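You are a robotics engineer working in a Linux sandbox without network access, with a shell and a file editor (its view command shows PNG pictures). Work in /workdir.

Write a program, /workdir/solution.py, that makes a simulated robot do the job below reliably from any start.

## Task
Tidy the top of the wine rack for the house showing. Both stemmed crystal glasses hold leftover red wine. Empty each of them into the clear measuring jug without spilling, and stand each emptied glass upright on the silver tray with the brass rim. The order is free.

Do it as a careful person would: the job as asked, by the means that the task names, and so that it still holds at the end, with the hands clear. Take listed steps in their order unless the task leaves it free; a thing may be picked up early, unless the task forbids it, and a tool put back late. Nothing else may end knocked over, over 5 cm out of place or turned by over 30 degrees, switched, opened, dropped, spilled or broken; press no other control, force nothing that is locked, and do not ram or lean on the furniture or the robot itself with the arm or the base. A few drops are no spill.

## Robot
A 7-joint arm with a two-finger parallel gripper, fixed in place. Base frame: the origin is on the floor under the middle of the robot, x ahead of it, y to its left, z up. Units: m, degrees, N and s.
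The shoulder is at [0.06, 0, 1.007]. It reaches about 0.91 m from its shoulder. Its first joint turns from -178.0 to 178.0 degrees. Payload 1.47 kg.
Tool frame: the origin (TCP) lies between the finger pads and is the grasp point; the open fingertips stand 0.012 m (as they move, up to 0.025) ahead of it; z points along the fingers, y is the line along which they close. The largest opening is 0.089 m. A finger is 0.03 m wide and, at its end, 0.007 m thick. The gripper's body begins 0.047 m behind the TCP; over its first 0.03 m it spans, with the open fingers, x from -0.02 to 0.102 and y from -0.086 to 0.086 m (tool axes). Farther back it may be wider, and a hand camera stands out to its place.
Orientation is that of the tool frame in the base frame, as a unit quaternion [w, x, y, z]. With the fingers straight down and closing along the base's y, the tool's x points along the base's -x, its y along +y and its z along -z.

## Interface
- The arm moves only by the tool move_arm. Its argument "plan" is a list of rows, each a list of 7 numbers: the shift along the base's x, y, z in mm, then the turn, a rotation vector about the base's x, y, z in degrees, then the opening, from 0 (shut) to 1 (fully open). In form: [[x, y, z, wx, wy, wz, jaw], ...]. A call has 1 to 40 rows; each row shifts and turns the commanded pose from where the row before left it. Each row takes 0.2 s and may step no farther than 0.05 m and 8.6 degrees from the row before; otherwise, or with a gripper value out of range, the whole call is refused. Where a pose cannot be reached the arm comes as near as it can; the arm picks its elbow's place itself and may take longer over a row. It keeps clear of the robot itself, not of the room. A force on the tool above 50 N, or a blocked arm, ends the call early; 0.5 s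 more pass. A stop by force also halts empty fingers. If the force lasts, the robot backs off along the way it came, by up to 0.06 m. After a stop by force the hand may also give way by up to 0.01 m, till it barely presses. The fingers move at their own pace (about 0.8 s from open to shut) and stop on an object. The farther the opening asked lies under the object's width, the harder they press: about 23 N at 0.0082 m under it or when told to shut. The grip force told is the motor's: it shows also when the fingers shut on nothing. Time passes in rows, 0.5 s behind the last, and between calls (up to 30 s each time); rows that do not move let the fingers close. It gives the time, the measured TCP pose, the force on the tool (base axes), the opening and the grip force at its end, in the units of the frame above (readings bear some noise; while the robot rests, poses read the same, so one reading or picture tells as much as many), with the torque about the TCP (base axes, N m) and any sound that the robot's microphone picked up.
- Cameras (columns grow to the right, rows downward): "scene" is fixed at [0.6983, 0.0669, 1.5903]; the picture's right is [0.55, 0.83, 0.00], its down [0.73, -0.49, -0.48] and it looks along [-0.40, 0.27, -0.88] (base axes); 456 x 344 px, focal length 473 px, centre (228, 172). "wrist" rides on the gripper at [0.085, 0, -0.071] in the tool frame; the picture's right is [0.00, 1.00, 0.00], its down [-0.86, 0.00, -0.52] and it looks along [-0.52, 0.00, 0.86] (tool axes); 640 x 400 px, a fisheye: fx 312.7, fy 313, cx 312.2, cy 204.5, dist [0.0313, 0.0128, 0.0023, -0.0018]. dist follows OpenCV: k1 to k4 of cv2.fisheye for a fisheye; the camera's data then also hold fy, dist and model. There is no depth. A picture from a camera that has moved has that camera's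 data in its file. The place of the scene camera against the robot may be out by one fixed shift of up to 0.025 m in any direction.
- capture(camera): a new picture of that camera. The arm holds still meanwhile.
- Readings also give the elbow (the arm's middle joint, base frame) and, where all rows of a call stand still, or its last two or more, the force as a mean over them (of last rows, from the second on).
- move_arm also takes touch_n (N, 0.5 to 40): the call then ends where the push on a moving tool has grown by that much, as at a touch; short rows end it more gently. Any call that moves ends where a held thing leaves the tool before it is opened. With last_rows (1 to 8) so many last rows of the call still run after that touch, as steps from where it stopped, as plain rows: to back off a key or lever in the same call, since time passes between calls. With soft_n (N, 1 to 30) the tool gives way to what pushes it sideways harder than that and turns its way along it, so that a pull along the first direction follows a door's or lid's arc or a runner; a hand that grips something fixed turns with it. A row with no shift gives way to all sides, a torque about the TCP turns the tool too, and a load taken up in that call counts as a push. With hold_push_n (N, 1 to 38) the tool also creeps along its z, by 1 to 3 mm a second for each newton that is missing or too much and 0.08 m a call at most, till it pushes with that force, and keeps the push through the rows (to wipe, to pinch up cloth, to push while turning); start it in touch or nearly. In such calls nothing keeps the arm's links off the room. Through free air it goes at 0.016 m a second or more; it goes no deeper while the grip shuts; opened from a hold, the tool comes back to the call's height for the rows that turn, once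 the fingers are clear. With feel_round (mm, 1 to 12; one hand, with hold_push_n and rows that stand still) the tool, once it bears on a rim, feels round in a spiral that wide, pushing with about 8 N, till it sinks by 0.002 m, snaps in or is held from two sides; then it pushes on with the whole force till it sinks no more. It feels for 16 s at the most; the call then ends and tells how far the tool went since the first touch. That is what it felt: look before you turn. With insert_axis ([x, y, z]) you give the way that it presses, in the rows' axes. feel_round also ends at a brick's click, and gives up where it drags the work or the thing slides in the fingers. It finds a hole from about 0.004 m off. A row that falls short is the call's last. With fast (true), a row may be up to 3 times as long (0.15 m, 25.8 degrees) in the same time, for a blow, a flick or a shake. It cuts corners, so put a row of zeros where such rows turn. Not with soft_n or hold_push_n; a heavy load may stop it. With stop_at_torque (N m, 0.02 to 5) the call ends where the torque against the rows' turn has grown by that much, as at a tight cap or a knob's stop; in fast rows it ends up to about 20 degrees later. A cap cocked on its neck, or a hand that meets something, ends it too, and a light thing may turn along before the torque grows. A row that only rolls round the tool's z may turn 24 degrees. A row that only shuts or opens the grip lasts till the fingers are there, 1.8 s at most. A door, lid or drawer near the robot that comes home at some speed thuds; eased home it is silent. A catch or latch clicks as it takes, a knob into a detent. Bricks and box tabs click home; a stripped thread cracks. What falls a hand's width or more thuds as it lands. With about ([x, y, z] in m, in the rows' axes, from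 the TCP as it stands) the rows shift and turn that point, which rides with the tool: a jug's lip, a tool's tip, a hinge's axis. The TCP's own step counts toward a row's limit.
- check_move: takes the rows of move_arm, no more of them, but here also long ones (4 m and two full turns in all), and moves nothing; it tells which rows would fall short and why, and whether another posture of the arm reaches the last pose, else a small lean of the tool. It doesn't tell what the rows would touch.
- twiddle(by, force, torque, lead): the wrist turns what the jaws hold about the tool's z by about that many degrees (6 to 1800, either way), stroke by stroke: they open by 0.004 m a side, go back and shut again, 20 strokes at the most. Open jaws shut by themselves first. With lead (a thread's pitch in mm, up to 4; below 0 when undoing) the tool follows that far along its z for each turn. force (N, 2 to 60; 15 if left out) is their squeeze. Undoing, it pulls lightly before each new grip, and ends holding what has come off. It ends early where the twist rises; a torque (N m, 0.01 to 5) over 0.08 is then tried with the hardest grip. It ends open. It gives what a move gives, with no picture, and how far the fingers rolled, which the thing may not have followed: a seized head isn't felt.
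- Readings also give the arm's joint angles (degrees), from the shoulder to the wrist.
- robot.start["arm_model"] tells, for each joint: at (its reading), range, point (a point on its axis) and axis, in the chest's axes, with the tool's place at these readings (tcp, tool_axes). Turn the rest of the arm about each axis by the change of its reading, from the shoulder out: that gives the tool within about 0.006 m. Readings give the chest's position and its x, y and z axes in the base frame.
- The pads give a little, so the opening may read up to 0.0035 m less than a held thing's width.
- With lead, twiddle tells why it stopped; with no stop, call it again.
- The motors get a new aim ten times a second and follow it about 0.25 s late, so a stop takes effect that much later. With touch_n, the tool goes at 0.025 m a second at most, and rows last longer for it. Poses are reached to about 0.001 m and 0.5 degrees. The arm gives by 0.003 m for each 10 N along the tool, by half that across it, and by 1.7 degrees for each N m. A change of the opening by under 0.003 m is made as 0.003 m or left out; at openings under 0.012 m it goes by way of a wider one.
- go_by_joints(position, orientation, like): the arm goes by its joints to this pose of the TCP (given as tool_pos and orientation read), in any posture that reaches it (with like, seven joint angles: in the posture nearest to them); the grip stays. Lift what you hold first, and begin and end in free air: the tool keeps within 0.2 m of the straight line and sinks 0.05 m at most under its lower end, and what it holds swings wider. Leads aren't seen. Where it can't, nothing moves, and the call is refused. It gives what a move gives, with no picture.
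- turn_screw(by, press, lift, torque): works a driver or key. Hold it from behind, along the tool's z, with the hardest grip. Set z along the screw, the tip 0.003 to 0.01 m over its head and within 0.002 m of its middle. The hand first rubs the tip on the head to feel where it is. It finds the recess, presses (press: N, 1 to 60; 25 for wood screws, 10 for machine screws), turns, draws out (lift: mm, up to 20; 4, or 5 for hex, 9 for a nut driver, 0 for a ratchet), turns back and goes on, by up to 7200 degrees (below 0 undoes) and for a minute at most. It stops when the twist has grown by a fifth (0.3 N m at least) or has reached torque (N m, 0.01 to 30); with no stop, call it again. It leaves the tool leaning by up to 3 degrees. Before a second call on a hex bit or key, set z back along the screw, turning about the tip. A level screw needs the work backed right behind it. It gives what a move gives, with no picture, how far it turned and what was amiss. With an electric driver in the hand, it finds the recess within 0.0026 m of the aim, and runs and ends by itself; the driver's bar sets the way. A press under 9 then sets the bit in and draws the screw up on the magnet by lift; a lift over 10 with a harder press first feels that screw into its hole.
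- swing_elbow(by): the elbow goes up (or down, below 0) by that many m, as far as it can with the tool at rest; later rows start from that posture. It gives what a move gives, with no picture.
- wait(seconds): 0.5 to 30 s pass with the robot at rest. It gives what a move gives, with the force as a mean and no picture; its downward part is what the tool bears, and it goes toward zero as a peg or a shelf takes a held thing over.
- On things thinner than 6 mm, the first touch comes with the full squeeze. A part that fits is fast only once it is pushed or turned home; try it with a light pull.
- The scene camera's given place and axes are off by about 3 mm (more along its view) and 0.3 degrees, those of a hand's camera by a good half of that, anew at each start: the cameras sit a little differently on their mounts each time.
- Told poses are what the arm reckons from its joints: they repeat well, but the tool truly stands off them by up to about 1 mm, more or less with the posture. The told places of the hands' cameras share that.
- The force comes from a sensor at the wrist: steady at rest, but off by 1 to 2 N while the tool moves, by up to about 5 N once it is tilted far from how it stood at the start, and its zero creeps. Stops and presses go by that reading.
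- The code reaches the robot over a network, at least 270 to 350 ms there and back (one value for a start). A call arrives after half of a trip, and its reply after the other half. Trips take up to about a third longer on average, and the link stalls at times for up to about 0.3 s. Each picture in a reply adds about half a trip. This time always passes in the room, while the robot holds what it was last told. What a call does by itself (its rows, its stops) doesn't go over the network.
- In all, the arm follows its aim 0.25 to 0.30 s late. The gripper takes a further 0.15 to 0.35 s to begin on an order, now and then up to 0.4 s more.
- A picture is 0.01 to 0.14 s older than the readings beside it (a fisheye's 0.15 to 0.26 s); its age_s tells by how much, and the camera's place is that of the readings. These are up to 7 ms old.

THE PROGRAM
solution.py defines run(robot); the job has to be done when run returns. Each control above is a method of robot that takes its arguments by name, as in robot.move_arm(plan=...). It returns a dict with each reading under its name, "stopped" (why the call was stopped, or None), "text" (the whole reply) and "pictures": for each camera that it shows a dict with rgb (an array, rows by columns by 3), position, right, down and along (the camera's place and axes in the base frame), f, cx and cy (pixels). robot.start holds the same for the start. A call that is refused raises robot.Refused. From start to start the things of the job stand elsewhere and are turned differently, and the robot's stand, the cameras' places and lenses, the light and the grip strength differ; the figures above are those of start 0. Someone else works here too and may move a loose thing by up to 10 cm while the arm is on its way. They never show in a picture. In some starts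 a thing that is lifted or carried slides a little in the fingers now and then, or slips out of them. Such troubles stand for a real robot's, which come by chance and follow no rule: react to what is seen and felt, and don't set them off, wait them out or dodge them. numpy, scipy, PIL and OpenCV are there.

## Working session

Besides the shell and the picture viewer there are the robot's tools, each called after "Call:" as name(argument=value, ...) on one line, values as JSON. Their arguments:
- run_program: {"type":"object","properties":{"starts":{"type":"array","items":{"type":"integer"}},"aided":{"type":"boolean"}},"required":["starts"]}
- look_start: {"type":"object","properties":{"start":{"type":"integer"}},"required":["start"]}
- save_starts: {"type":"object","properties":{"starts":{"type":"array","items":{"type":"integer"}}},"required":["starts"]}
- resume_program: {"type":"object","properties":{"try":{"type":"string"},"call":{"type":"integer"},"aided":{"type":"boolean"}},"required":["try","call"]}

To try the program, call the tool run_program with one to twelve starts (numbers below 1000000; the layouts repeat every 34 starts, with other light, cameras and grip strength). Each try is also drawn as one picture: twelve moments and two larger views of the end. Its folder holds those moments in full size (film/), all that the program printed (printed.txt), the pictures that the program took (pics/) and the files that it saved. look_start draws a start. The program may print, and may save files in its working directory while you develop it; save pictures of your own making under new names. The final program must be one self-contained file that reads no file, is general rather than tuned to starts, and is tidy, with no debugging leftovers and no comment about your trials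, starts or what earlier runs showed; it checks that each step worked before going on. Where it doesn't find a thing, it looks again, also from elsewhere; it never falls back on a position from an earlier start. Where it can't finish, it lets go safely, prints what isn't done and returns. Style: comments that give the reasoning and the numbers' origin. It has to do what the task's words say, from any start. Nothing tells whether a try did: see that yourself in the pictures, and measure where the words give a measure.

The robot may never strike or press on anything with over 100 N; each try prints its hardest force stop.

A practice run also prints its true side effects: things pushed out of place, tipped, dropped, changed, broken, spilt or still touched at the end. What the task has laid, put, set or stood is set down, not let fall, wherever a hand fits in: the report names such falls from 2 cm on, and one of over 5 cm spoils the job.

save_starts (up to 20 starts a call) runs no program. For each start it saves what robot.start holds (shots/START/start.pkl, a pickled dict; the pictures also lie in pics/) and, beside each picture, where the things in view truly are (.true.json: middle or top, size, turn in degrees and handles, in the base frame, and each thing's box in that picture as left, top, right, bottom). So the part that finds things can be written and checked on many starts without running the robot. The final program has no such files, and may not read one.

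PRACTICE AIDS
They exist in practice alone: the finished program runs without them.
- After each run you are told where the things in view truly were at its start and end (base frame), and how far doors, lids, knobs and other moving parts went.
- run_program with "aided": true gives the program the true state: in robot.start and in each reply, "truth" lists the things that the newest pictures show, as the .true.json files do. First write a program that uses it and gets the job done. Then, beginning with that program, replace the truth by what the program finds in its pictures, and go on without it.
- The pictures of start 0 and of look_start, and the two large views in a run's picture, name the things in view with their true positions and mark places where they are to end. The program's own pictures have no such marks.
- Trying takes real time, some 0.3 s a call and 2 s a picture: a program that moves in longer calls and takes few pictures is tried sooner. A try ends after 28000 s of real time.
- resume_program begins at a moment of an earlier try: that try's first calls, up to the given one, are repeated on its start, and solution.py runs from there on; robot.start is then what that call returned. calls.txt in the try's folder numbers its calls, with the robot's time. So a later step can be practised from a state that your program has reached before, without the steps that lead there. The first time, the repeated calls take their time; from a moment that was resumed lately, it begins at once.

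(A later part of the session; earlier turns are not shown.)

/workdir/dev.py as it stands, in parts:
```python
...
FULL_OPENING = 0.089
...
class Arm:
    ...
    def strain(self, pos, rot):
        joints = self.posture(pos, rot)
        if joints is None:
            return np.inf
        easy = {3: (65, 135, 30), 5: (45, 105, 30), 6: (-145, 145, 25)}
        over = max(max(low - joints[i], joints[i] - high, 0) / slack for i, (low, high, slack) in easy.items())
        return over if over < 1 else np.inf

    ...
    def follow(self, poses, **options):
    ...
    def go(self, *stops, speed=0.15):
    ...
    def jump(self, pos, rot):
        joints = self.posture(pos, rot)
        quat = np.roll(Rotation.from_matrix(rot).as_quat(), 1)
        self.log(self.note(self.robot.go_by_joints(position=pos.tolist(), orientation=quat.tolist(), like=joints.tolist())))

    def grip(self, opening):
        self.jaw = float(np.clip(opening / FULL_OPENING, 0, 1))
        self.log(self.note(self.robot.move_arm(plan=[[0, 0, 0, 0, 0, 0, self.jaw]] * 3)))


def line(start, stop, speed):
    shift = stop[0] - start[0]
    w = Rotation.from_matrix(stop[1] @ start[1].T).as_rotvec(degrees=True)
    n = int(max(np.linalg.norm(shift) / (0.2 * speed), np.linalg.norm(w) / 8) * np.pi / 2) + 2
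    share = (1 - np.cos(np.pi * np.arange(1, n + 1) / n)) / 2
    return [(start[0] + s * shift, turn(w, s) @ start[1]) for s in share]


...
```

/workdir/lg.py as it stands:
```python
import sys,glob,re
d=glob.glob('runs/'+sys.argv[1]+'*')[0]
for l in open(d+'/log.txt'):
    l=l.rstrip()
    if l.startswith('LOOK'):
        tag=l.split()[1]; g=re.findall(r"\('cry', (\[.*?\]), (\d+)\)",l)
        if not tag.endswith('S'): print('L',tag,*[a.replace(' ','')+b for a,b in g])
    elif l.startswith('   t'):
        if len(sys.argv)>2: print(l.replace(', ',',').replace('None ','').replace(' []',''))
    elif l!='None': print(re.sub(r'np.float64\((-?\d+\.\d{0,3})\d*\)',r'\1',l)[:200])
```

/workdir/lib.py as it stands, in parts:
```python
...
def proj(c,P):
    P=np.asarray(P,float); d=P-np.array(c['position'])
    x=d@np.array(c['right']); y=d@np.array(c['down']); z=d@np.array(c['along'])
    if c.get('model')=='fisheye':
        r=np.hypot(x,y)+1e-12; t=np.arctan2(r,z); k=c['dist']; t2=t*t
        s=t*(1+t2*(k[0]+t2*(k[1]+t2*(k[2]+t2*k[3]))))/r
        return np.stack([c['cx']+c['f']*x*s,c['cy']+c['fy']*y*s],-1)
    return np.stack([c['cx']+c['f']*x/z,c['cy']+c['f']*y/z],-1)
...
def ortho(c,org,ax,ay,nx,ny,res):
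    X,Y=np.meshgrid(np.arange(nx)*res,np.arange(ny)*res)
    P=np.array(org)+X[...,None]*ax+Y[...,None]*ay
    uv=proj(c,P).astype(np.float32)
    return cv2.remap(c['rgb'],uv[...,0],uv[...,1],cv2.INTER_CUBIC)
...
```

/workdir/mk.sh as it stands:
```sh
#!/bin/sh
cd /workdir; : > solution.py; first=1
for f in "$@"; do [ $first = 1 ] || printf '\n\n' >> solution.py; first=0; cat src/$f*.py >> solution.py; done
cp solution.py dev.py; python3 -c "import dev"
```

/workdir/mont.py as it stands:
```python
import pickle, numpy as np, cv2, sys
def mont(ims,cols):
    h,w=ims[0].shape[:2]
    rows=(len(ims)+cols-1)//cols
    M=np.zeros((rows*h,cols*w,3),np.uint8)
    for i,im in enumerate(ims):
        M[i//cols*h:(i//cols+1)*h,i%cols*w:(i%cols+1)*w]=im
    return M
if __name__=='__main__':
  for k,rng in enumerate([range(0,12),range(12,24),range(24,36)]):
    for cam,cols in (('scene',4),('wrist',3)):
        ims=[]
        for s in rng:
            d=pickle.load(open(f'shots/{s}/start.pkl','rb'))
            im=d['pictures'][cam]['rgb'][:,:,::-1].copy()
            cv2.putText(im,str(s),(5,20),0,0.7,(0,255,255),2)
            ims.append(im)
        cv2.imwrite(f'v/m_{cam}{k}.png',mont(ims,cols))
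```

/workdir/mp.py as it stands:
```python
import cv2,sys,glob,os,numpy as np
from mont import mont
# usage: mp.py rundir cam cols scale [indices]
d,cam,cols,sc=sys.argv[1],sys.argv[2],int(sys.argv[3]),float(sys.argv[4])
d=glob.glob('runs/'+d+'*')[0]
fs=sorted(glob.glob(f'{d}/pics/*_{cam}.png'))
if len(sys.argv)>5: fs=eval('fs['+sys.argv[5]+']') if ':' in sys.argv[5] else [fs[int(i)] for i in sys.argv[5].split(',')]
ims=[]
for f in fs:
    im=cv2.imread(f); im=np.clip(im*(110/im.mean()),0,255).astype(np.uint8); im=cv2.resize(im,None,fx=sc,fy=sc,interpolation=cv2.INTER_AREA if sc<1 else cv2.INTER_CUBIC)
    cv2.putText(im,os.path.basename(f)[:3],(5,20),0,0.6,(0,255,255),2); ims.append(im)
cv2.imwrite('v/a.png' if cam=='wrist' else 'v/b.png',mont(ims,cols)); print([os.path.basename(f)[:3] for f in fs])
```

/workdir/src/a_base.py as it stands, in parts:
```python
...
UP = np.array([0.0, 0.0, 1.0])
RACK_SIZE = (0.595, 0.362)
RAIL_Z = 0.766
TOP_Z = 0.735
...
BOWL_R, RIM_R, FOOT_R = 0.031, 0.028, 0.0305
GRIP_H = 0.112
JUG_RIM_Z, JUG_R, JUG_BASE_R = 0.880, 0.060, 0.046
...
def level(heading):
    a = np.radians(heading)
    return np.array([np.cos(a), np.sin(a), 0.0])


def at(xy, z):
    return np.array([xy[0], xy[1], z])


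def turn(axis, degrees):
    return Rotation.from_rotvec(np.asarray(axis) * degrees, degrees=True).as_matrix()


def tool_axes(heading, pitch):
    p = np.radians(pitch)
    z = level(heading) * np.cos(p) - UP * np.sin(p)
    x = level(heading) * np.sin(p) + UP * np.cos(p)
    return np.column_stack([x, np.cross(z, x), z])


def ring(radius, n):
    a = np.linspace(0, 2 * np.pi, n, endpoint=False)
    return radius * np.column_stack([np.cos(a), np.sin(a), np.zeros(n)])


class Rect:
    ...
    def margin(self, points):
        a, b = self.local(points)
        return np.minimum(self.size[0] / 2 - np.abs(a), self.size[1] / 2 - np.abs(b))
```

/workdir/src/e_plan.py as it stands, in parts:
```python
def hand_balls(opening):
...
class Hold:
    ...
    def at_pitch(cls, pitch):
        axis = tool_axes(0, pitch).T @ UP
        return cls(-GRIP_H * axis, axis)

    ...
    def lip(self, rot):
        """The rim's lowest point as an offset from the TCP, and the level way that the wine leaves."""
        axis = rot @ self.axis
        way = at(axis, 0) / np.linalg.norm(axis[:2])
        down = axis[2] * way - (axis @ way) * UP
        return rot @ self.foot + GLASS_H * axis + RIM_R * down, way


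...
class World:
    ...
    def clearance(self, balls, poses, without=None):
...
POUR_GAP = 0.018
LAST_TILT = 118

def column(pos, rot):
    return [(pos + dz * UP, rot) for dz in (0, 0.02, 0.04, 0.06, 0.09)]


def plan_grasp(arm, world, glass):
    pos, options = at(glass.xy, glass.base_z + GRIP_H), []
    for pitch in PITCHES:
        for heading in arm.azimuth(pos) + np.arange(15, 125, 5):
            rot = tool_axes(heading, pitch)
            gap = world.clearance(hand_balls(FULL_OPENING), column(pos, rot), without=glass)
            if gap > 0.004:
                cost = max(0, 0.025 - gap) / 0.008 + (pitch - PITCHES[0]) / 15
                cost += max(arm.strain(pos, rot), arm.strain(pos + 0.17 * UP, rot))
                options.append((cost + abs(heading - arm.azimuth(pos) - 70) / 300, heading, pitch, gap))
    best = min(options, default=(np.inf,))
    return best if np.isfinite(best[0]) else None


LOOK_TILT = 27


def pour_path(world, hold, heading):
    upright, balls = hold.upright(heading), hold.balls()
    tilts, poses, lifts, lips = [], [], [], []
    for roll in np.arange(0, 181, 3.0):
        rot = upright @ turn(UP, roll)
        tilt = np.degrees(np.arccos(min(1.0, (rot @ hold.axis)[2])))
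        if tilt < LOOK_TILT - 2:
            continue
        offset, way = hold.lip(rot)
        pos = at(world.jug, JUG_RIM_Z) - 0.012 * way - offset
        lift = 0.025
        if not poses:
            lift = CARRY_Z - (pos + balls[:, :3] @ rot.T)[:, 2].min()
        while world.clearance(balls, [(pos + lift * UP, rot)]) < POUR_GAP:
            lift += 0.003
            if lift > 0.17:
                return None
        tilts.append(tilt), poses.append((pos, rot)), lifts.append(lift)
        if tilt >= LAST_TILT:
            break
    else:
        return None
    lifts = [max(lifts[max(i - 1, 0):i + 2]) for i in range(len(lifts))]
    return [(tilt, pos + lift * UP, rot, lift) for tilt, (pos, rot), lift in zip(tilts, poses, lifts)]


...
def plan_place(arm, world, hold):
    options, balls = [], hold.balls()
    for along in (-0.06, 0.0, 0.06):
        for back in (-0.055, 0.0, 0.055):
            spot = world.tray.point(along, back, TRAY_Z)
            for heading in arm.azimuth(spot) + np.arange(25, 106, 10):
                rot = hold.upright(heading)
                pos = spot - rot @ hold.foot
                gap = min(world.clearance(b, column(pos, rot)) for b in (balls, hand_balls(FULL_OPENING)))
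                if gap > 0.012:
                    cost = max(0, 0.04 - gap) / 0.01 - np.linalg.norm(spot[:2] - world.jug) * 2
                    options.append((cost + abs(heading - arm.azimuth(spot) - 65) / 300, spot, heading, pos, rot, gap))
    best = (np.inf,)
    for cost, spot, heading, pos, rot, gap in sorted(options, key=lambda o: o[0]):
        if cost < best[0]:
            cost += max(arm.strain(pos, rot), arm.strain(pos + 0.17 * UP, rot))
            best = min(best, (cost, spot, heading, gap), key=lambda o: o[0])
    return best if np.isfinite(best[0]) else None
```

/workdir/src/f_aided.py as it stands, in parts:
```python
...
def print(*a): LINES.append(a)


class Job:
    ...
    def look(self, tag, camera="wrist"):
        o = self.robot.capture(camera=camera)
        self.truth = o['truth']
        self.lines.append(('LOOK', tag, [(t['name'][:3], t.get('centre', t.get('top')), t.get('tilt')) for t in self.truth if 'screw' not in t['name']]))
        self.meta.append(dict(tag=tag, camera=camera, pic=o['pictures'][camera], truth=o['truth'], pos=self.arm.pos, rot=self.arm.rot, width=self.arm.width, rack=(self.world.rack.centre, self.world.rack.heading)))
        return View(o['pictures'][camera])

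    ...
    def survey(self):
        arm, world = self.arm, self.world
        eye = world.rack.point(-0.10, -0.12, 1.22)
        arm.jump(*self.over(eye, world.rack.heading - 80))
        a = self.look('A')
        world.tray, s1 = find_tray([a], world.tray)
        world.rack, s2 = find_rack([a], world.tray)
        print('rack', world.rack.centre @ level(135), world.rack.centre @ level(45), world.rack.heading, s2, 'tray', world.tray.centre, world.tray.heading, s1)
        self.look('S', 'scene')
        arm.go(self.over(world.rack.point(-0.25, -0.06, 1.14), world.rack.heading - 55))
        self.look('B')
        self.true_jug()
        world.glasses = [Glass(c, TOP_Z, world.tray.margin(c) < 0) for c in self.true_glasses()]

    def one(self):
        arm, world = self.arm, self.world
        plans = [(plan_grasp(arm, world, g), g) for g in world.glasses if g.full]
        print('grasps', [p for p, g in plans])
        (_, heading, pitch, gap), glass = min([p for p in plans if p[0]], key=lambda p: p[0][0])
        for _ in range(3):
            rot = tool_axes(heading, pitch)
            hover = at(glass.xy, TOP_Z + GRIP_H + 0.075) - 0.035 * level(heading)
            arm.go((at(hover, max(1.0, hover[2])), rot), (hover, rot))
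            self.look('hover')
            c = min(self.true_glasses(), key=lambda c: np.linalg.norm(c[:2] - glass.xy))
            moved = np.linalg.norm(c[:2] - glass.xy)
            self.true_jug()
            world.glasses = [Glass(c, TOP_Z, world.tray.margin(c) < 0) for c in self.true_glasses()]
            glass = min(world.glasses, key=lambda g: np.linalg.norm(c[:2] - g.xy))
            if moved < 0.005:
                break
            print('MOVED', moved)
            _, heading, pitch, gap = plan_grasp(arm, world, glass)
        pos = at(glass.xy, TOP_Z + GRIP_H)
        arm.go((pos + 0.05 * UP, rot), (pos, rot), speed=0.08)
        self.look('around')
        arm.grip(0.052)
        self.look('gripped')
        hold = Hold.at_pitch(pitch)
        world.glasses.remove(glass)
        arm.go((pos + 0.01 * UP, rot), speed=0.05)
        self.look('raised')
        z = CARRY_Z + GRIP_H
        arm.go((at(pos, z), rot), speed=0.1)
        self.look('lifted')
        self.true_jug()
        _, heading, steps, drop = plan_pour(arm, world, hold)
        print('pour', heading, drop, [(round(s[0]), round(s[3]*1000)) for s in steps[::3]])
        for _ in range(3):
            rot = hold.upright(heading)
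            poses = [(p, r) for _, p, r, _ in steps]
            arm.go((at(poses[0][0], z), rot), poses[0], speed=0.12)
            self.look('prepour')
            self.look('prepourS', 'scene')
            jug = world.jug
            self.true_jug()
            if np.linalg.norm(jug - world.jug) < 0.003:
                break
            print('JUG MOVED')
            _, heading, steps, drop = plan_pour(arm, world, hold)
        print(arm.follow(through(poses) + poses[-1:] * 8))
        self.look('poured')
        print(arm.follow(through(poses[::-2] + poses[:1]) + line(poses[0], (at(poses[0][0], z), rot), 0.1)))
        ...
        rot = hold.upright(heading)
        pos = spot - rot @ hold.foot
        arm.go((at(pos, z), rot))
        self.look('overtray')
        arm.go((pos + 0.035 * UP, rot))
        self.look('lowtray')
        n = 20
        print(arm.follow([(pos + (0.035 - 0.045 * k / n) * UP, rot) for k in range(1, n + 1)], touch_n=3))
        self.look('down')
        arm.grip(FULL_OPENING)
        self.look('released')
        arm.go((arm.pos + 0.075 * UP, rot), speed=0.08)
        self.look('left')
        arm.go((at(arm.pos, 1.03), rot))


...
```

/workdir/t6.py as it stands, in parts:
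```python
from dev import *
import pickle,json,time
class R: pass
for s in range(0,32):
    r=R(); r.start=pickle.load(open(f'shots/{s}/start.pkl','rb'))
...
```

```bash
cd /workdir
python3 - <<'E'
p='src/a_base.py'; s=open(p).read()
s=s.replace("GRIP_H = 0.112","GRIP_H = 0.097\nSET_BACK = 0.004\nOPENING = 0.082")
open(p,'w').write(s)
p='src/e_plan.py'; s=open(p).read()
s=s.replace("return cls(-GRIP_H * axis, axis)","return cls(tool_axes(0, pitch).T @ np.array([SET_BACK, 0, -GRIP_H]), axis)")
s=s.replace("hand_balls(FULL_OPENING)","hand_balls(OPENING)")
s=s.replace("max(0, 0.025 - gap) / 0.008","max(0, 0.018 - gap) / 0.005").replace("cost += max(arm.strain(pos, rot), arm.strain(pos + 0.17 * UP, rot))\n                options","cost += 2 * max(arm.strain(pos, rot), arm.strain(pos + 0.17 * UP, rot))\n                options")
s=s.replace("column(pos, rot), without=glass)","column(pos - SET_BACK * level(heading), rot), without=glass)")
a=s.index("    for roll in np.arange"); b=s.index("        lift = 0.025")
s=s[:a]+'''    for tilt in np.arange(LOOK_TILT, LAST_TILT + 1, 2.5):
        rot = turn(level(heading - LIP_ANGLE + 90), tilt) @ upright
        offset, way = hold.lip(rot)
        pos = at(world.jug, JUG_RIM_Z) - (0.012 if poses else 0.045) * way - offset
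'''+s[b:]
s=s.replace('''        if tilt >= LAST_TILT:
            break
    else:
        return None
''','').replace("LOOK_TILT = 27","LOOK_TILT = 25\nLIP_ANGLE = 75").replace("LAST_TILT = 118","LAST_TILT = 115")
open(p,'w').write(s)
p='src/f_aided.py'; s=open(p).read()
s=s.replace("pos = at(glass.xy, TOP_Z + GRIP_H)","pos = at(glass.xy, TOP_Z + GRIP_H) - SET_BACK * level(heading)").replace("arm.grip(0.052)","arm.grip(0.0)")
s=s.replace("TOP_Z + GRIP_H + 0.075","TOP_Z + GRIP_H + 0.085").replace("pos + 0.05 * UP","pos + 0.075 * UP").replace("arm.pos + 0.075 * UP","arm.pos + 0.085 * UP")
s=s.replace("            rot = tool_axes(heading, pitch)\n","            rot = tool_axes(heading, pitch)\n            arm.jaw = OPENING / FULL_OPENING\n").replace("arm.grip(FULL_OPENING)","arm.grip(OPENING)")
s=s.replace("            self.look('prepourS', 'scene')\n","").replace("        self.look('gripped')\n","").replace("        self.look('down')\n","").replace("        self.look('released')\n","")
s=s.replace("        arm.jump(","        arm.jaw = 1.0\n        arm.jump(")
open(p,'w').write(s)
E
./mk.sh a_ b_ d_ e_ f_; sed -i 's/range(0,32)/range(0,32,2)/' t6.py; python3 t6.py | cut -c1-200
```

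```text
(no output)
```

```bash
cd /workdir; python3 t6.py 2>&1 | tail; sed -i 's/^from dev import \*/from dev import *\nfrom builtins import print/' t6.py;  python3 t6.py | cut -c1-200
```

```text
0 rack 0.017 0.601 || G0 c0.3 h115 p25 gap43 | P c2.1 h67 drop73 | T c-0.4 (0.06 -0.00) h102 gap43 || G0 c0.1 h110 p25 gap20 | P c1.9 h77 drop73 | T c-0.5 (-0.06 -0.05) h121 gap49 1.1s
2 rack 0.032 0.569 || G0 c0.4 h105 p25 gap50 | P c1.9 h70 drop73 | T c-0.4 (0.06 -0.06) h170 gap42 || G0 c1.4 h61 p25 gap19 | P c1.9 h70 drop73 | T c-0.3 (-0.06 -0.05) h116 gap56 1.2s
4 rack -0.077 0.624 || G0 c0.0 h84 p25 gap38 | P c1.9 h65 drop73 | T c-0.6 (0.06 -0.06) h109 gap49 || G0 c0.8 h64 p25 gap17 | P c1.9 h65 drop73 | T c-0.5 (-0.06 -0.05) h105 gap57 1.1s
6 rack -0.027 0.567 || G0 c0.3 h101 p25 gap52 | P c1.9 h67 drop73 | T c-0.4 (0.06 0.05) h92 gap49 || G0 c1.1 h62 p25 gap19 | P c1.9 h67 drop73 | T c-0.4 (-0.00 -0.06) h128 gap46 0.9s
8 rack -0.069 0.614 || G0 c0.0 h84 p25 gap38 | P c2.0 h64 drop73 | T c-0.6 (0.06 0.05) h97 gap40 || G0 c0.6 h64 p25 gap18 | P c2.0 h64 drop73 | T c-0.6 (-0.00 -0.06) h122 gap49 0.9s
10 rack -0.004 0.612 || G0 c0.0 h93 p25 gap31 | P c1.9 h72 drop73 | T c-0.7 (0.06 -0.06) h137 gap52 || G0 c0.3 h116 p25 gap102 | P c1.9 h72 drop73 | T c-0.5 (-0.06 -0.05) h115 gap58 0.8s
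12 rack -0.028 0.567 || G0 c0.1 h106 p25 gap29 | P c2.7 h57 drop94 | T c-0.4 (0.06 -0.06) h169 gap42 || G0 c0.2 h102 p25 gap19 | P c1.9 h67 drop73 | T c-0.4 (-0.06 -0.05) h125 gap50 1.2s
14 rack 0.028 0.549 || G0 c0.6 h108 p25 gap68 | P c2.1 h67 drop73 | T c-0.4 (0.06 -0.06) h168 gap38 || G0 c1.8 h91 p25 gap13 | P c1.9 h77 drop73 | T c-0.2 (-0.06 -0.05) h115 gap55 0.7s
16 rack -0.019 0.561 || G0 c0.1 h102 p25 gap73 | P c2.1 h59 drop73 | T c-0.7 (0.06 0.05) h129 gap42 || G0 c0.3 h120 p25 gap24 | P c1.9 h69 drop73 | T c-0.6 (-0.00 -0.06) h136 gap42 1.0s
18 rack 0.020 0.607 || G0 c0.0 h96 p25 gap53 | P c2.1 h66 drop73 | T c-0.6 (0.06 -0.06) h111 gap42 || G0 c1.5 h64 p25 gap17 | P c1.9 h76 drop73 | T c-0.5 (-0.06 -0.05) h119 gap43 0.6s
20 rack 0.022 0.614 || G0 c0.1 h108 p25 gap48 | P c1.9 h71 drop73 | T c-0.5 (0.06 -0.05) h108 gap55 || G0 c1.3 h63 p25 gap18 | P c1.9 h71 drop73 | T c-0.5 (-0.06 -0.05) h115 gap55 1.0s
22 rack -0.024 0.668 || G0 c0.0 h93 p25 gap50 | P c2.1 h62 drop73 | T c-0.6 (0.06 -0.06) h106 gap60 || G0 c1.1 h64 p25 gap17 | P c2.1 h62 drop73 | T c-0.5 (-0.06 -0.05) h114 gap56 1.2s
24 rack 0.017 0.577 || G0 c0.2 h108 p25 gap65 | P c2.0 h73 drop76 | T c-0.7 (0.06 0.05) h132 gap46 || G0 c0.4 h125 p25 gap28 | P c1.9 h73 drop73 | T c-0.6 (-0.00 -0.06) h141 gap41 0.7s
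26 rack 0.018 0.668 || G0 c0.0 h97 p25 gap25 | P c2.0 h72 drop73 | T c-0.8 (0.06 0.00) h131 gap48 || G0 c0.1 h98 p25 gap21 | P c2.0 h72 drop73 | T c-0.6 (-0.06 -0.06) h121 gap58 1.4s
28 rack -0.077 0.609 || G0 c0.0 h88 p25 gap31 | P c2.1 h68 drop73 | T c-0.6 (0.06 -0.06) h112 gap43 || G0 c0.9 h63 p25 gap17 | P c2.1 h68 drop73 | T c-0.5 (-0.06 -0.05) h109 gap57 0.7s
30 rack -0.041 0.614 || G0 c0.0 h88 p25 gap39 | P c1.9 h68 drop73 | T c-0.6 (0.06 -0.00) h102 gap42 || G0 c1.1 h64 p25 gap17 | P c1.9 h68 drop73 | T c-0.5 (-0.06 -0.05) h111 gap60 0.8s
```

```bash
cd /workdir; sed -i 's/np.arange(25, 106, 10)/np.arange(25, 86, 10)/' src/e_plan.py; ./mk.sh a_ b_ d_ e_ f_
```

```text
(no output)
```

Call:
run_program(starts=[0,2,7,10,12,14], aided=true)

```text
start 0: the program ran to its end; ended at 153 s after 65 calls; force stops 0; side effects: none; picture: runs/008_start0/film.png
truly, at the start (base frame, m): crystal wine glass middle [0.461, 0.232, 0.804], turned 135.0 degrees; measuring jug middle [0.581, 0.373, 0.807], turned -47.0 degrees; brass-rimmed tray top [0.341, 0.515, 0.74], turned 135.0 degrees; crystal wine glass middle [0.442, 0.319, 0.804], turned 152.0 degrees
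truly, at the end (base frame, m): crystal wine glass middle [0.257, 0.519, 0.808], turned 134.0 degrees; measuring jug middle [0.581, 0.373, 0.807], turned -47.0 degrees; brass-rimmed tray top [0.341, 0.515, 0.74], turned 135.0 degrees; crystal wine glass middle [0.342, 0.435, 0.808], turned 172.0 degrees

start 2: the program ran to its end; ended at 27 s after 13 calls; force stops 1, the hardest at 71 N; side effects: crystal glass is still touched; picture: runs/008_start2/film.png
truly, at the start (base frame, m): crystal wine glass middle [0.47, 0.152, 0.804], turned 135.0 degrees; measuring jug middle [0.584, 0.301, 0.807], turned -135.0 degrees; brass-rimmed tray top [0.35, 0.435, 0.74], turned 135.0 degrees; crystal wine glass middle [0.451, 0.239, 0.804], turned 152.0 degrees
truly, at the end (base frame, m): crystal wine glass middle [0.47, 0.164, 0.829], turned 179.0 degrees; measuring jug middle [0.584, 0.301, 0.807], turned -135.0 degrees; brass-rimmed tray top [0.35, 0.435, 0.74], turned 135.0 degrees; crystal wine glass middle [0.451, 0.242, 0.805], turned 152.0 degrees; brass-rimmed tray middle [0.35, 0.435, 0.75], turned 135.0 degrees

start 7: the program ran to its end; ended at 154 s after 65 calls; force stops 0; side effects: none; picture: runs/008_start7/film.png
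truly, at the start (base frame, m): crystal wine glass middle [0.53, 0.234, 0.804], turned 135.0 degrees; measuring jug middle [0.627, 0.414, 0.807], turned 17.0 degrees; brass-rimmed tray top [0.374, 0.548, 0.74], turned -44.0 degrees; crystal wine glass middle [0.48, 0.327, 0.804], turned -29.0 degrees
truly, at the end (base frame, m): crystal wine glass middle [0.293, 0.556, 0.808], turned 151.0 degrees; measuring jug middle [0.627, 0.414, 0.807], turned 17.0 degrees; brass-rimmed tray top [0.374, 0.548, 0.74], turned -44.0 degrees; crystal wine glass middle [0.377, 0.472, 0.808], turned -16.0 degrees

start 10: the program ran to its end; ended at 156 s after 65 calls; force stops 0; side effects: none; picture: runs/008_start10/film.png
truly, at the start (base frame, m): crystal wine glass middle [0.566, 0.22, 0.804], turned -32.0 degrees; measuring jug middle [0.647, 0.349, 0.807], turned -71.0 degrees; brass-rimmed tray top [0.404, 0.489, 0.74], turned 135.0 degrees; crystal wine glass middle [0.449, 0.233, 0.804], turned -131.0 degrees
truly, at the end (base frame, m): crystal wine glass middle [0.32, 0.493, 0.808], turned 10.0 degrees; measuring jug middle [0.647, 0.349, 0.807], turned -71.0 degrees; brass-rimmed tray top [0.404, 0.489, 0.74], turned 135.0 degrees; crystal wine glass middle [0.404, 0.415, 0.808], turned -139.0 degrees

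start 12: the program ran to its end; ended at 151 s after 65 calls; force stops 0; side effects: none; picture: runs/008_start12/film.png
truly, at the start (base frame, m): crystal wine glass middle [0.523, 0.174, 0.804], turned 7.0 degrees; measuring jug middle [0.604, 0.292, 0.807], turned 130.0 degrees; brass-rimmed tray top [0.362, 0.447, 0.74], turned 135.0 degrees; crystal wine glass middle [0.463, 0.251, 0.804], turned 152.0 degrees
truly, at the end (base frame, m): crystal wine glass middle [0.355, 0.53, 0.808], turned 27.0 degrees; measuring jug middle [0.604, 0.292, 0.807], turned 130.0 degrees; brass-rimmed tray top [0.362, 0.447, 0.74], turned 135.0 degrees; crystal wine glass middle [0.321, 0.41, 0.808], turned -177.0 degrees

start 14: the program ran to its end; ended at 157 s after 65 calls; force stops 0; side effects: none; picture: runs/008_start14/film.png
truly, at the start (base frame, m): crystal wine glass middle [0.424, 0.191, 0.804], turned -65.0 degrees; measuring jug middle [0.528, 0.357, 0.807], turned -135.0 degrees; brass-rimmed tray top [0.294, 0.491, 0.74], turned 135.0 degrees; crystal wine glass middle [0.395, 0.295, 0.804], turned 152.0 degrees
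truly, at the end (base frame, m): crystal wine glass middle [0.211, 0.497, 0.808], turned -64.0 degrees; measuring jug middle [0.528, 0.357, 0.807], turned -135.0 degrees; brass-rimmed tray top [0.294, 0.491, 0.74], turned 135.0 degrees; crystal wine glass middle [0.296, 0.412, 0.808], turned 176.0 degrees
```

```bash
cd /workdir; python3 lg.py 008_start2 v | cut -c1-330; for s in 0 7 10 12 14; do echo == $s; python3 lg.py 008_start$s | grep -E "^L (raised|lifted|prepour|poured|emptied|lowtray)|MOVED|TROU" | cut -c1-60 | awk '{printf "%s | ", $0} END {print ""}' | sed -E 's/\[[0-9.,]*\]//g'; done; python3 mp.py 008_start2 wrist 3 0.7 3:
```

```text
   t6.7 [0.3417,0.2421,1.1158] [35.1,-43.2,0.4,139.6,12.1,55.7,-23.7] [0.2,0.3,-0.2] [-0.03,0.01,0.0] 0.0888 0.0
L A [0.47,0.152,0.804]0 [0.451,0.239,0.804]0
rack 0.026162950903902287 0.5692209588551708 135.0 0.14481157064437866 tray [0.35  0.439 0.   ] 135.0 0.33957237005233765
   t11.4 [0.5118,0.164,1.0364] [45.1,-9.7,-34.5,120.4,26.6,59.4,-82.0] [0.4,0.4,0.2] [-0.07,0.05,0.03] 0.0888 0.1
L B [0.47,0.152,0.804]0 [0.451,0.239,0.804]0
grasps [(0.437, 105.353, 25, 0.050470755485134015), None]
   t16.1 [0.4796,0.1187,0.9165] [30.3,25.7,-47.1,116.5,64.9,102.0,-148.1] [0.1,1.3,1.4] [-0.27,-0.05,0.06] 0.0821 0.0
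L hover [0.47,0.152,0.804]0 [0.451,0.239,0.804]0
   t20.2 [0.4712,0.1478,0.8316] [30.9,35.7,-42.6,118.6,72.0,97.8,-156.4] [0.2,1.7,1.1] [-0.26,-0.03,0.1] 0.0821 0.0
L around [0.47,0.152,0.804]0 [0.451,0.239,0.804]0
   t22.7 [0.4712,0.1477,0.832] [30.8,35.7,-42.5,118.6,72.0,98.0,-156.6] [-0.7,1.1,1.7] [-0.31,0.08,0.05] 0.058 27.8 [('mean force',[-0.09,1.59,1.19])]
   t24.2 [0.4707,0.1484,0.8421] [31.6,33.7,-43.1,119.3,71.2,97.4,-155.7] [0.2,1.7,-1.3] [-0.21,-0.02,0.08] 0.058 27.7
L raised [0.47,0.152,0.814]1 [0.451,0.239,0.804]0
   t26.4 stopped in row 5: the force on the tool passed its limit at 71 N (the readings are from after the stop); the commanded pose is now the measured one [0.469,0.1441,0.8475] [31.0,32.0,-42.7,119.7,69.6,96.5,-153.9] [-0.1,1.0,0.9] [-0.19,-0.03,0.08] 0.0471 0.3 [('stops so far','1,the hardest at 71 N'),('stopped in row 5','th
TROUBLE a move was cut short: stopped in row 5: the force on the tool passed its limit at 71 N (the readings are from after the stop); the commanded pose is now the measured one
== 0
L raised 1 0 | L lifted 0 0 | L prepour 25 0 | L poured 116 0 | L emptied 1 0 | L lowtray 0 0 | L raised 0 1 | L lifted 0 1 | L prepour 0 24 | L poured 0 114 | L emptied 0 1 | L lowtray 0 1 | 
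== 7
L raised 0 0 | L lifted 1 0 | L prepour 25 0 | L poured 115 0 | L emptied 1 0 | L lowtray 0 0 | L raised 0 0 | L lifted 0 0 | L prepour 0 25 | L poured 0 115 | L emptied 0 0 | L lowtray 0 0 | 
== 10
L raised 0 0 | L lifted 2 0 | L prepour 25 0 | L poured 115 0 | L emptied 3 0 | L lowtray 2 0 | L raised 0 0 | L lifted 0 0 | L prepour 0 25 | L poured 0 114 | L emptied 0 2 | L lowtray 0 0 | 
== 12
L raised 1 0 | L lifted 0 0 | L prepour 25 0 | L poured 115 0 | L emptied 0 0 | L lowtray 0 0 | L raised 0 0 | L lifted 0 0 | L prepour 0 25 | L poured 0 116 | L emptied 0 0 | L lowtray 0 0 | 
== 14
L raised 1 0 | L lifted 1 0 | L prepour 25 0 | L poured 114 0 | L emptied 1 0 | L lowtray 1 0 | L raised 0 1 | L lifted 0 1 | L prepour 0 25 | L poured 0 115 | L emptied 0 0 | L lowtray 0 0 | 
['009', '011', '015']
```

View /workdir/runs/008_start2/film.png

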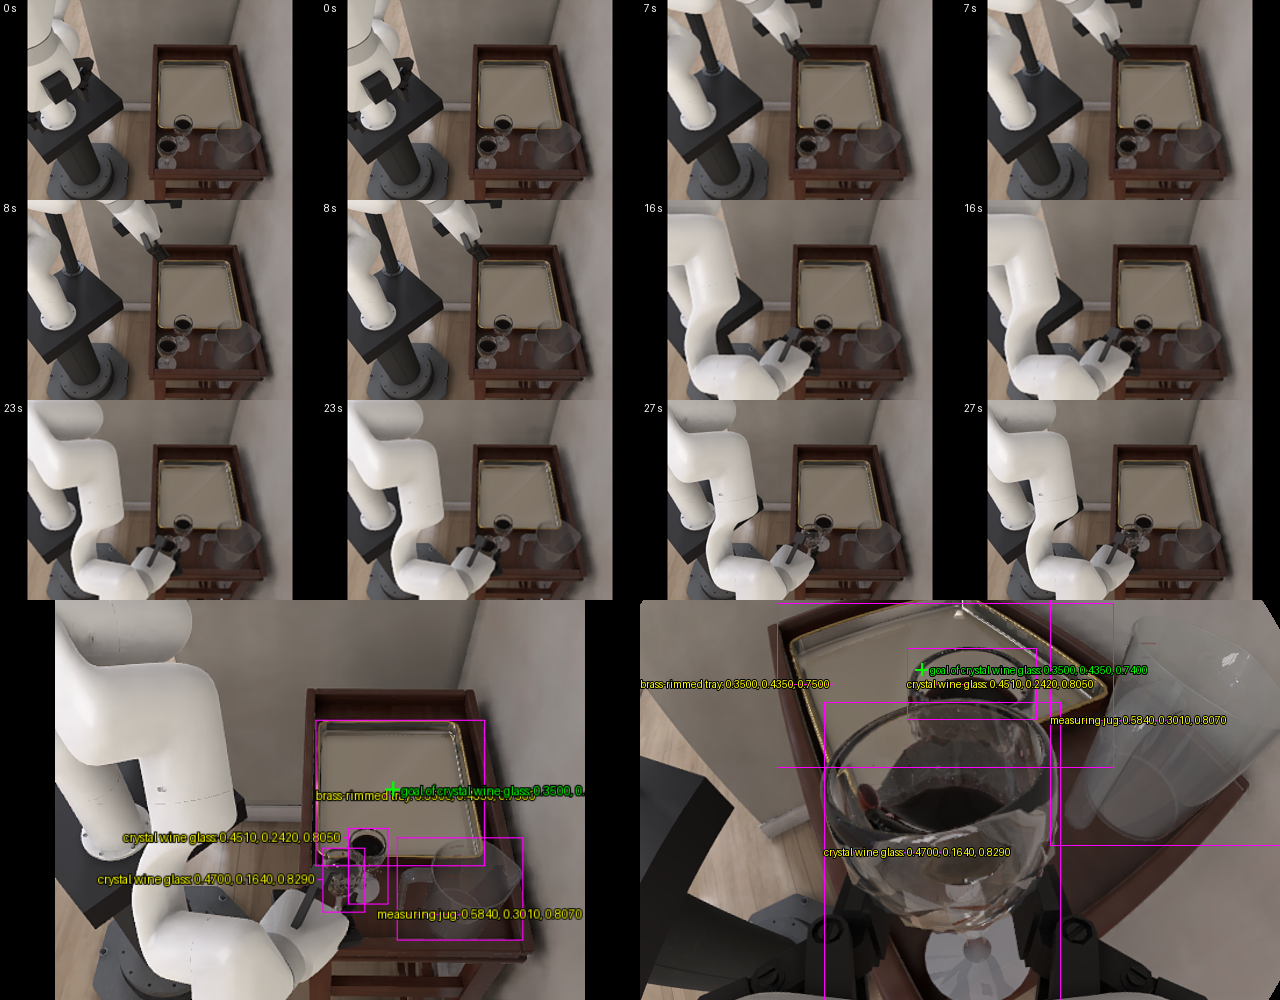

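```bash
cd /workdir
cat > data.py <<'E'
import glob,pickle,cv2,numpy as np
def load(pre):
    out=[]
    for d in sorted(glob.glob('runs/'+pre+'*')):
        try: M=pickle.load(open(d+'/meta.pkl','rb'))
        except FileNotFoundError: continue
        for k,m in enumerate(M):
            m['run']=d[5:]; m['k']=k; out.append(m)
    return out
def pic(m): return dict(m['pic'],rgb=cv2.imdecode(m['pic']['rgb'],1))
def show(m,sc=1):
    im=pic(m)['rgb'][:,:,::-1]; im=np.clip(im*(110/im.mean()),0,255).astype(np.uint8)
    return im
def lab(im,t,sc=1):
    im=cv2.resize(im,None,fx=sc,fy=sc,interpolation=cv2.INTER_AREA if sc<1 else cv2.INTER_CUBIC)
    cv2.putText(im,t,(5,16),0,0.5,(0,255,255),1); return im
E
python3 - <<'E'
from data import *
from mont import mont
import lib
D=load('008')
m=[m for m in D if m['run']=='008_start2']
c=pic([x for x in m if x['tag']=='B'][0]); h=pic([x for x in m if x['tag']=='hover'][0])
ims=[]
for cc in (c,h):
  for z in (0.766,):
    im=lib.ortho(cc,-0.16*lib.U+0.52*lib.V+[0,0,z],-lib.U,-lib.V,640,600,0.00025)[:,:,::-1]; im=np.clip(im*2.2,0,255).astype(np.uint8)
    for k in range(0,640,40): cv2.line(im,(k,0),(k,8),(255,255,0)); cv2.putText(im,'%d'%round(160+k/4),(k-10,20),0,0.35,(255,255,0))
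    for k in range(0,600,40): cv2.line(im,(0,k),(8,k),(255,255,0)); cv2.putText(im,'%d'%round(520-k/4),(10,k+4),0,0.35,(255,255,0))
    ims.append(im); print(np.array(cc['position'])@lib.U,np.array(cc['position'])@lib.V)
cv2.imwrite('v/b.png',mont(ims,2))
ims=[lab(show(x),x['run']+x['tag'],0.6) for r in ('008_start0','008_start12','008_start14') for x in D if x['run']==r and x['tag'] in('lifted','prepour','poured','emptied','lowtray')][5:25]
cv2.imwrite('v/a.png',mont(ims,5))
E
```

```text
-0.22302147878623704 0.508126932960653
-0.27909504653433026 0.40807132342275654
```

View /workdir/v/b.png

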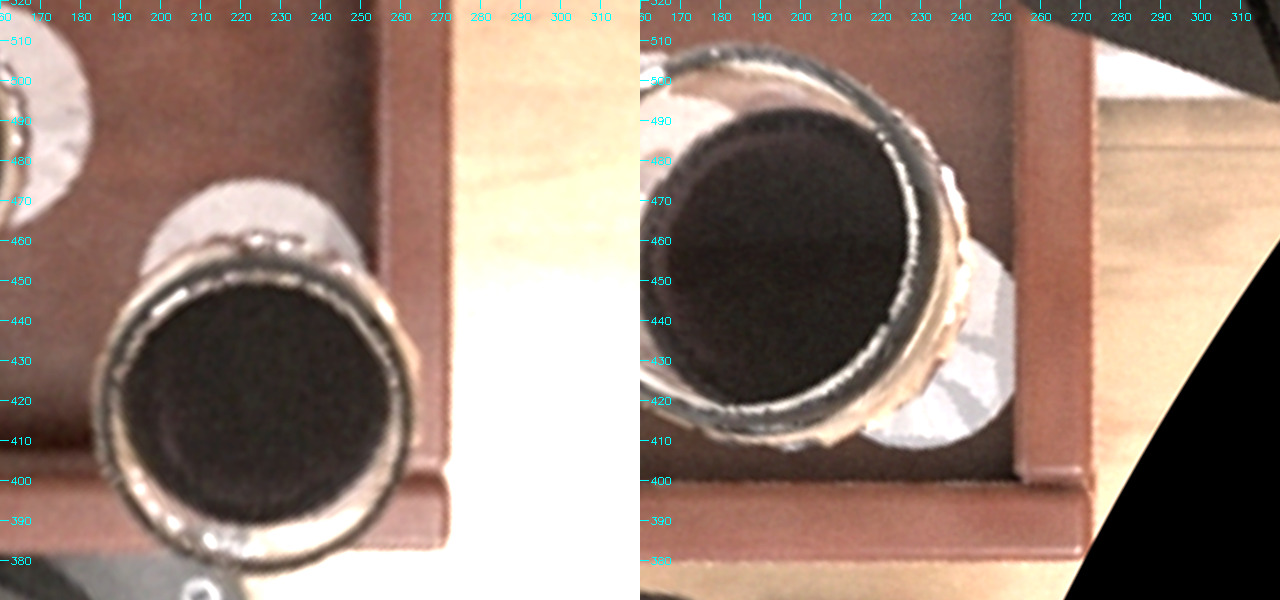

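View /workdir/v/a.png

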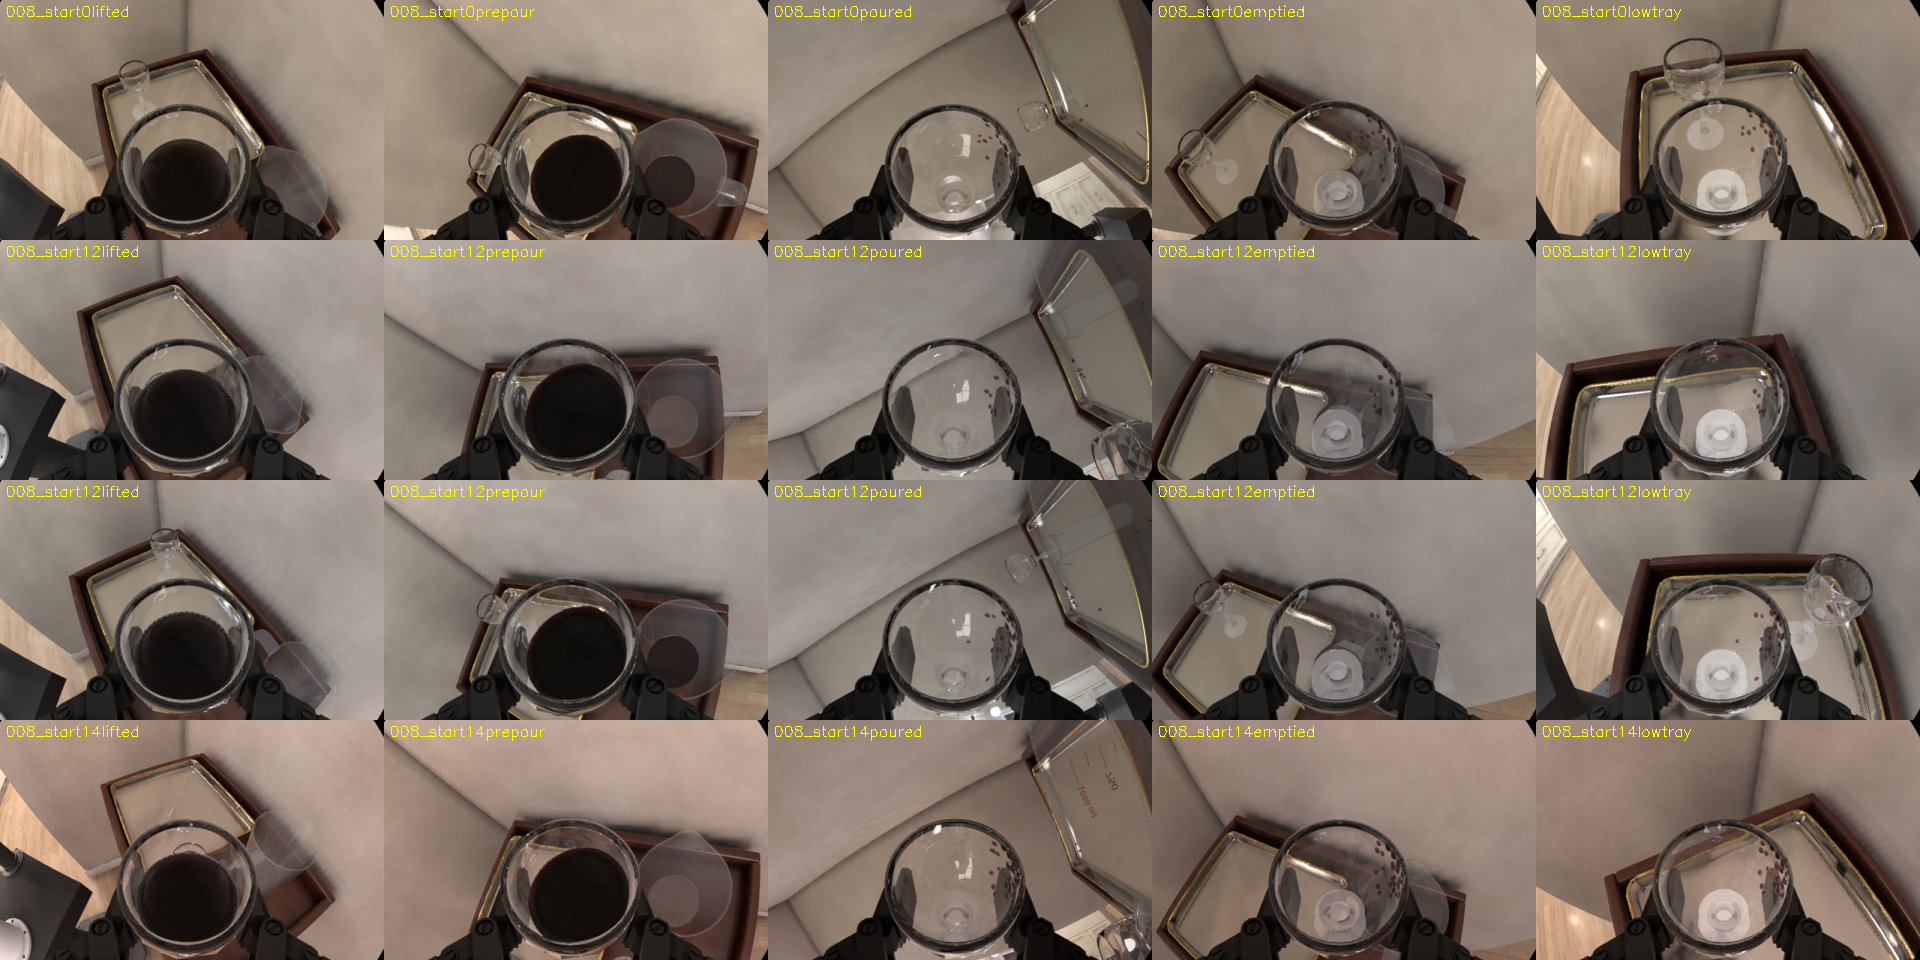

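```bash
cd /workdir; python3 - <<'E'
p='src/e_plan.py'; s=open(p).read()
s=s.replace('''def pour_path''','''def plan_ease(world, hold, pos, rot):
    balls, options = hold.balls(), []
    for shift in [np.zeros(3)] + [s for r in (0.005, 0.010, 0.015) for s in ring(r, 16)]:
        foot = pos + shift + rot @ hold.foot
        gap = min(world.rack.margin(foot) - RAIL_WIDTH - FOOT_R, abs(world.tray.margin(foot)) - 0.004 - FOOT_R,
                  world.clearance(balls, column(pos + shift, rot)))
        options.append((min(gap, 0.009) - 0.1 * np.linalg.norm(shift), shift))
    return max(options, key=lambda o: o[0])[1]


def pour_path''')
open(p,'w').write(s)
p='src/a_base.py'; s=open(p).read()
s=s.replace("RAIL_Z = 0.766","RAIL_Z, RAIL_WIDTH = 0.766, 0.019")
open(p,'w').write(s)
p='src/f_aided.py'; s=open(p).read()
s=s.replace("        arm.go((pos + 0.01 * UP, rot), speed=0.05)\n","""        shift = plan_ease(world, hold, pos, rot)
        print('ease', shift)
        a, b, c = (pos + 0.004 * UP, rot), (pos + shift + 0.005 * UP, rot), (pos + shift + 0.04 * UP, rot)
        print(arm.follow(line((pos, rot), a, 0.03) + line(a, b, 0.03) + line(b, c, 0.03), touch_n=8))
        pos = pos + shift
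""")
open(p,'w').write(s)
E
./mk.sh a_ b_ d_ e_ f_
```

```text
(no output)
```

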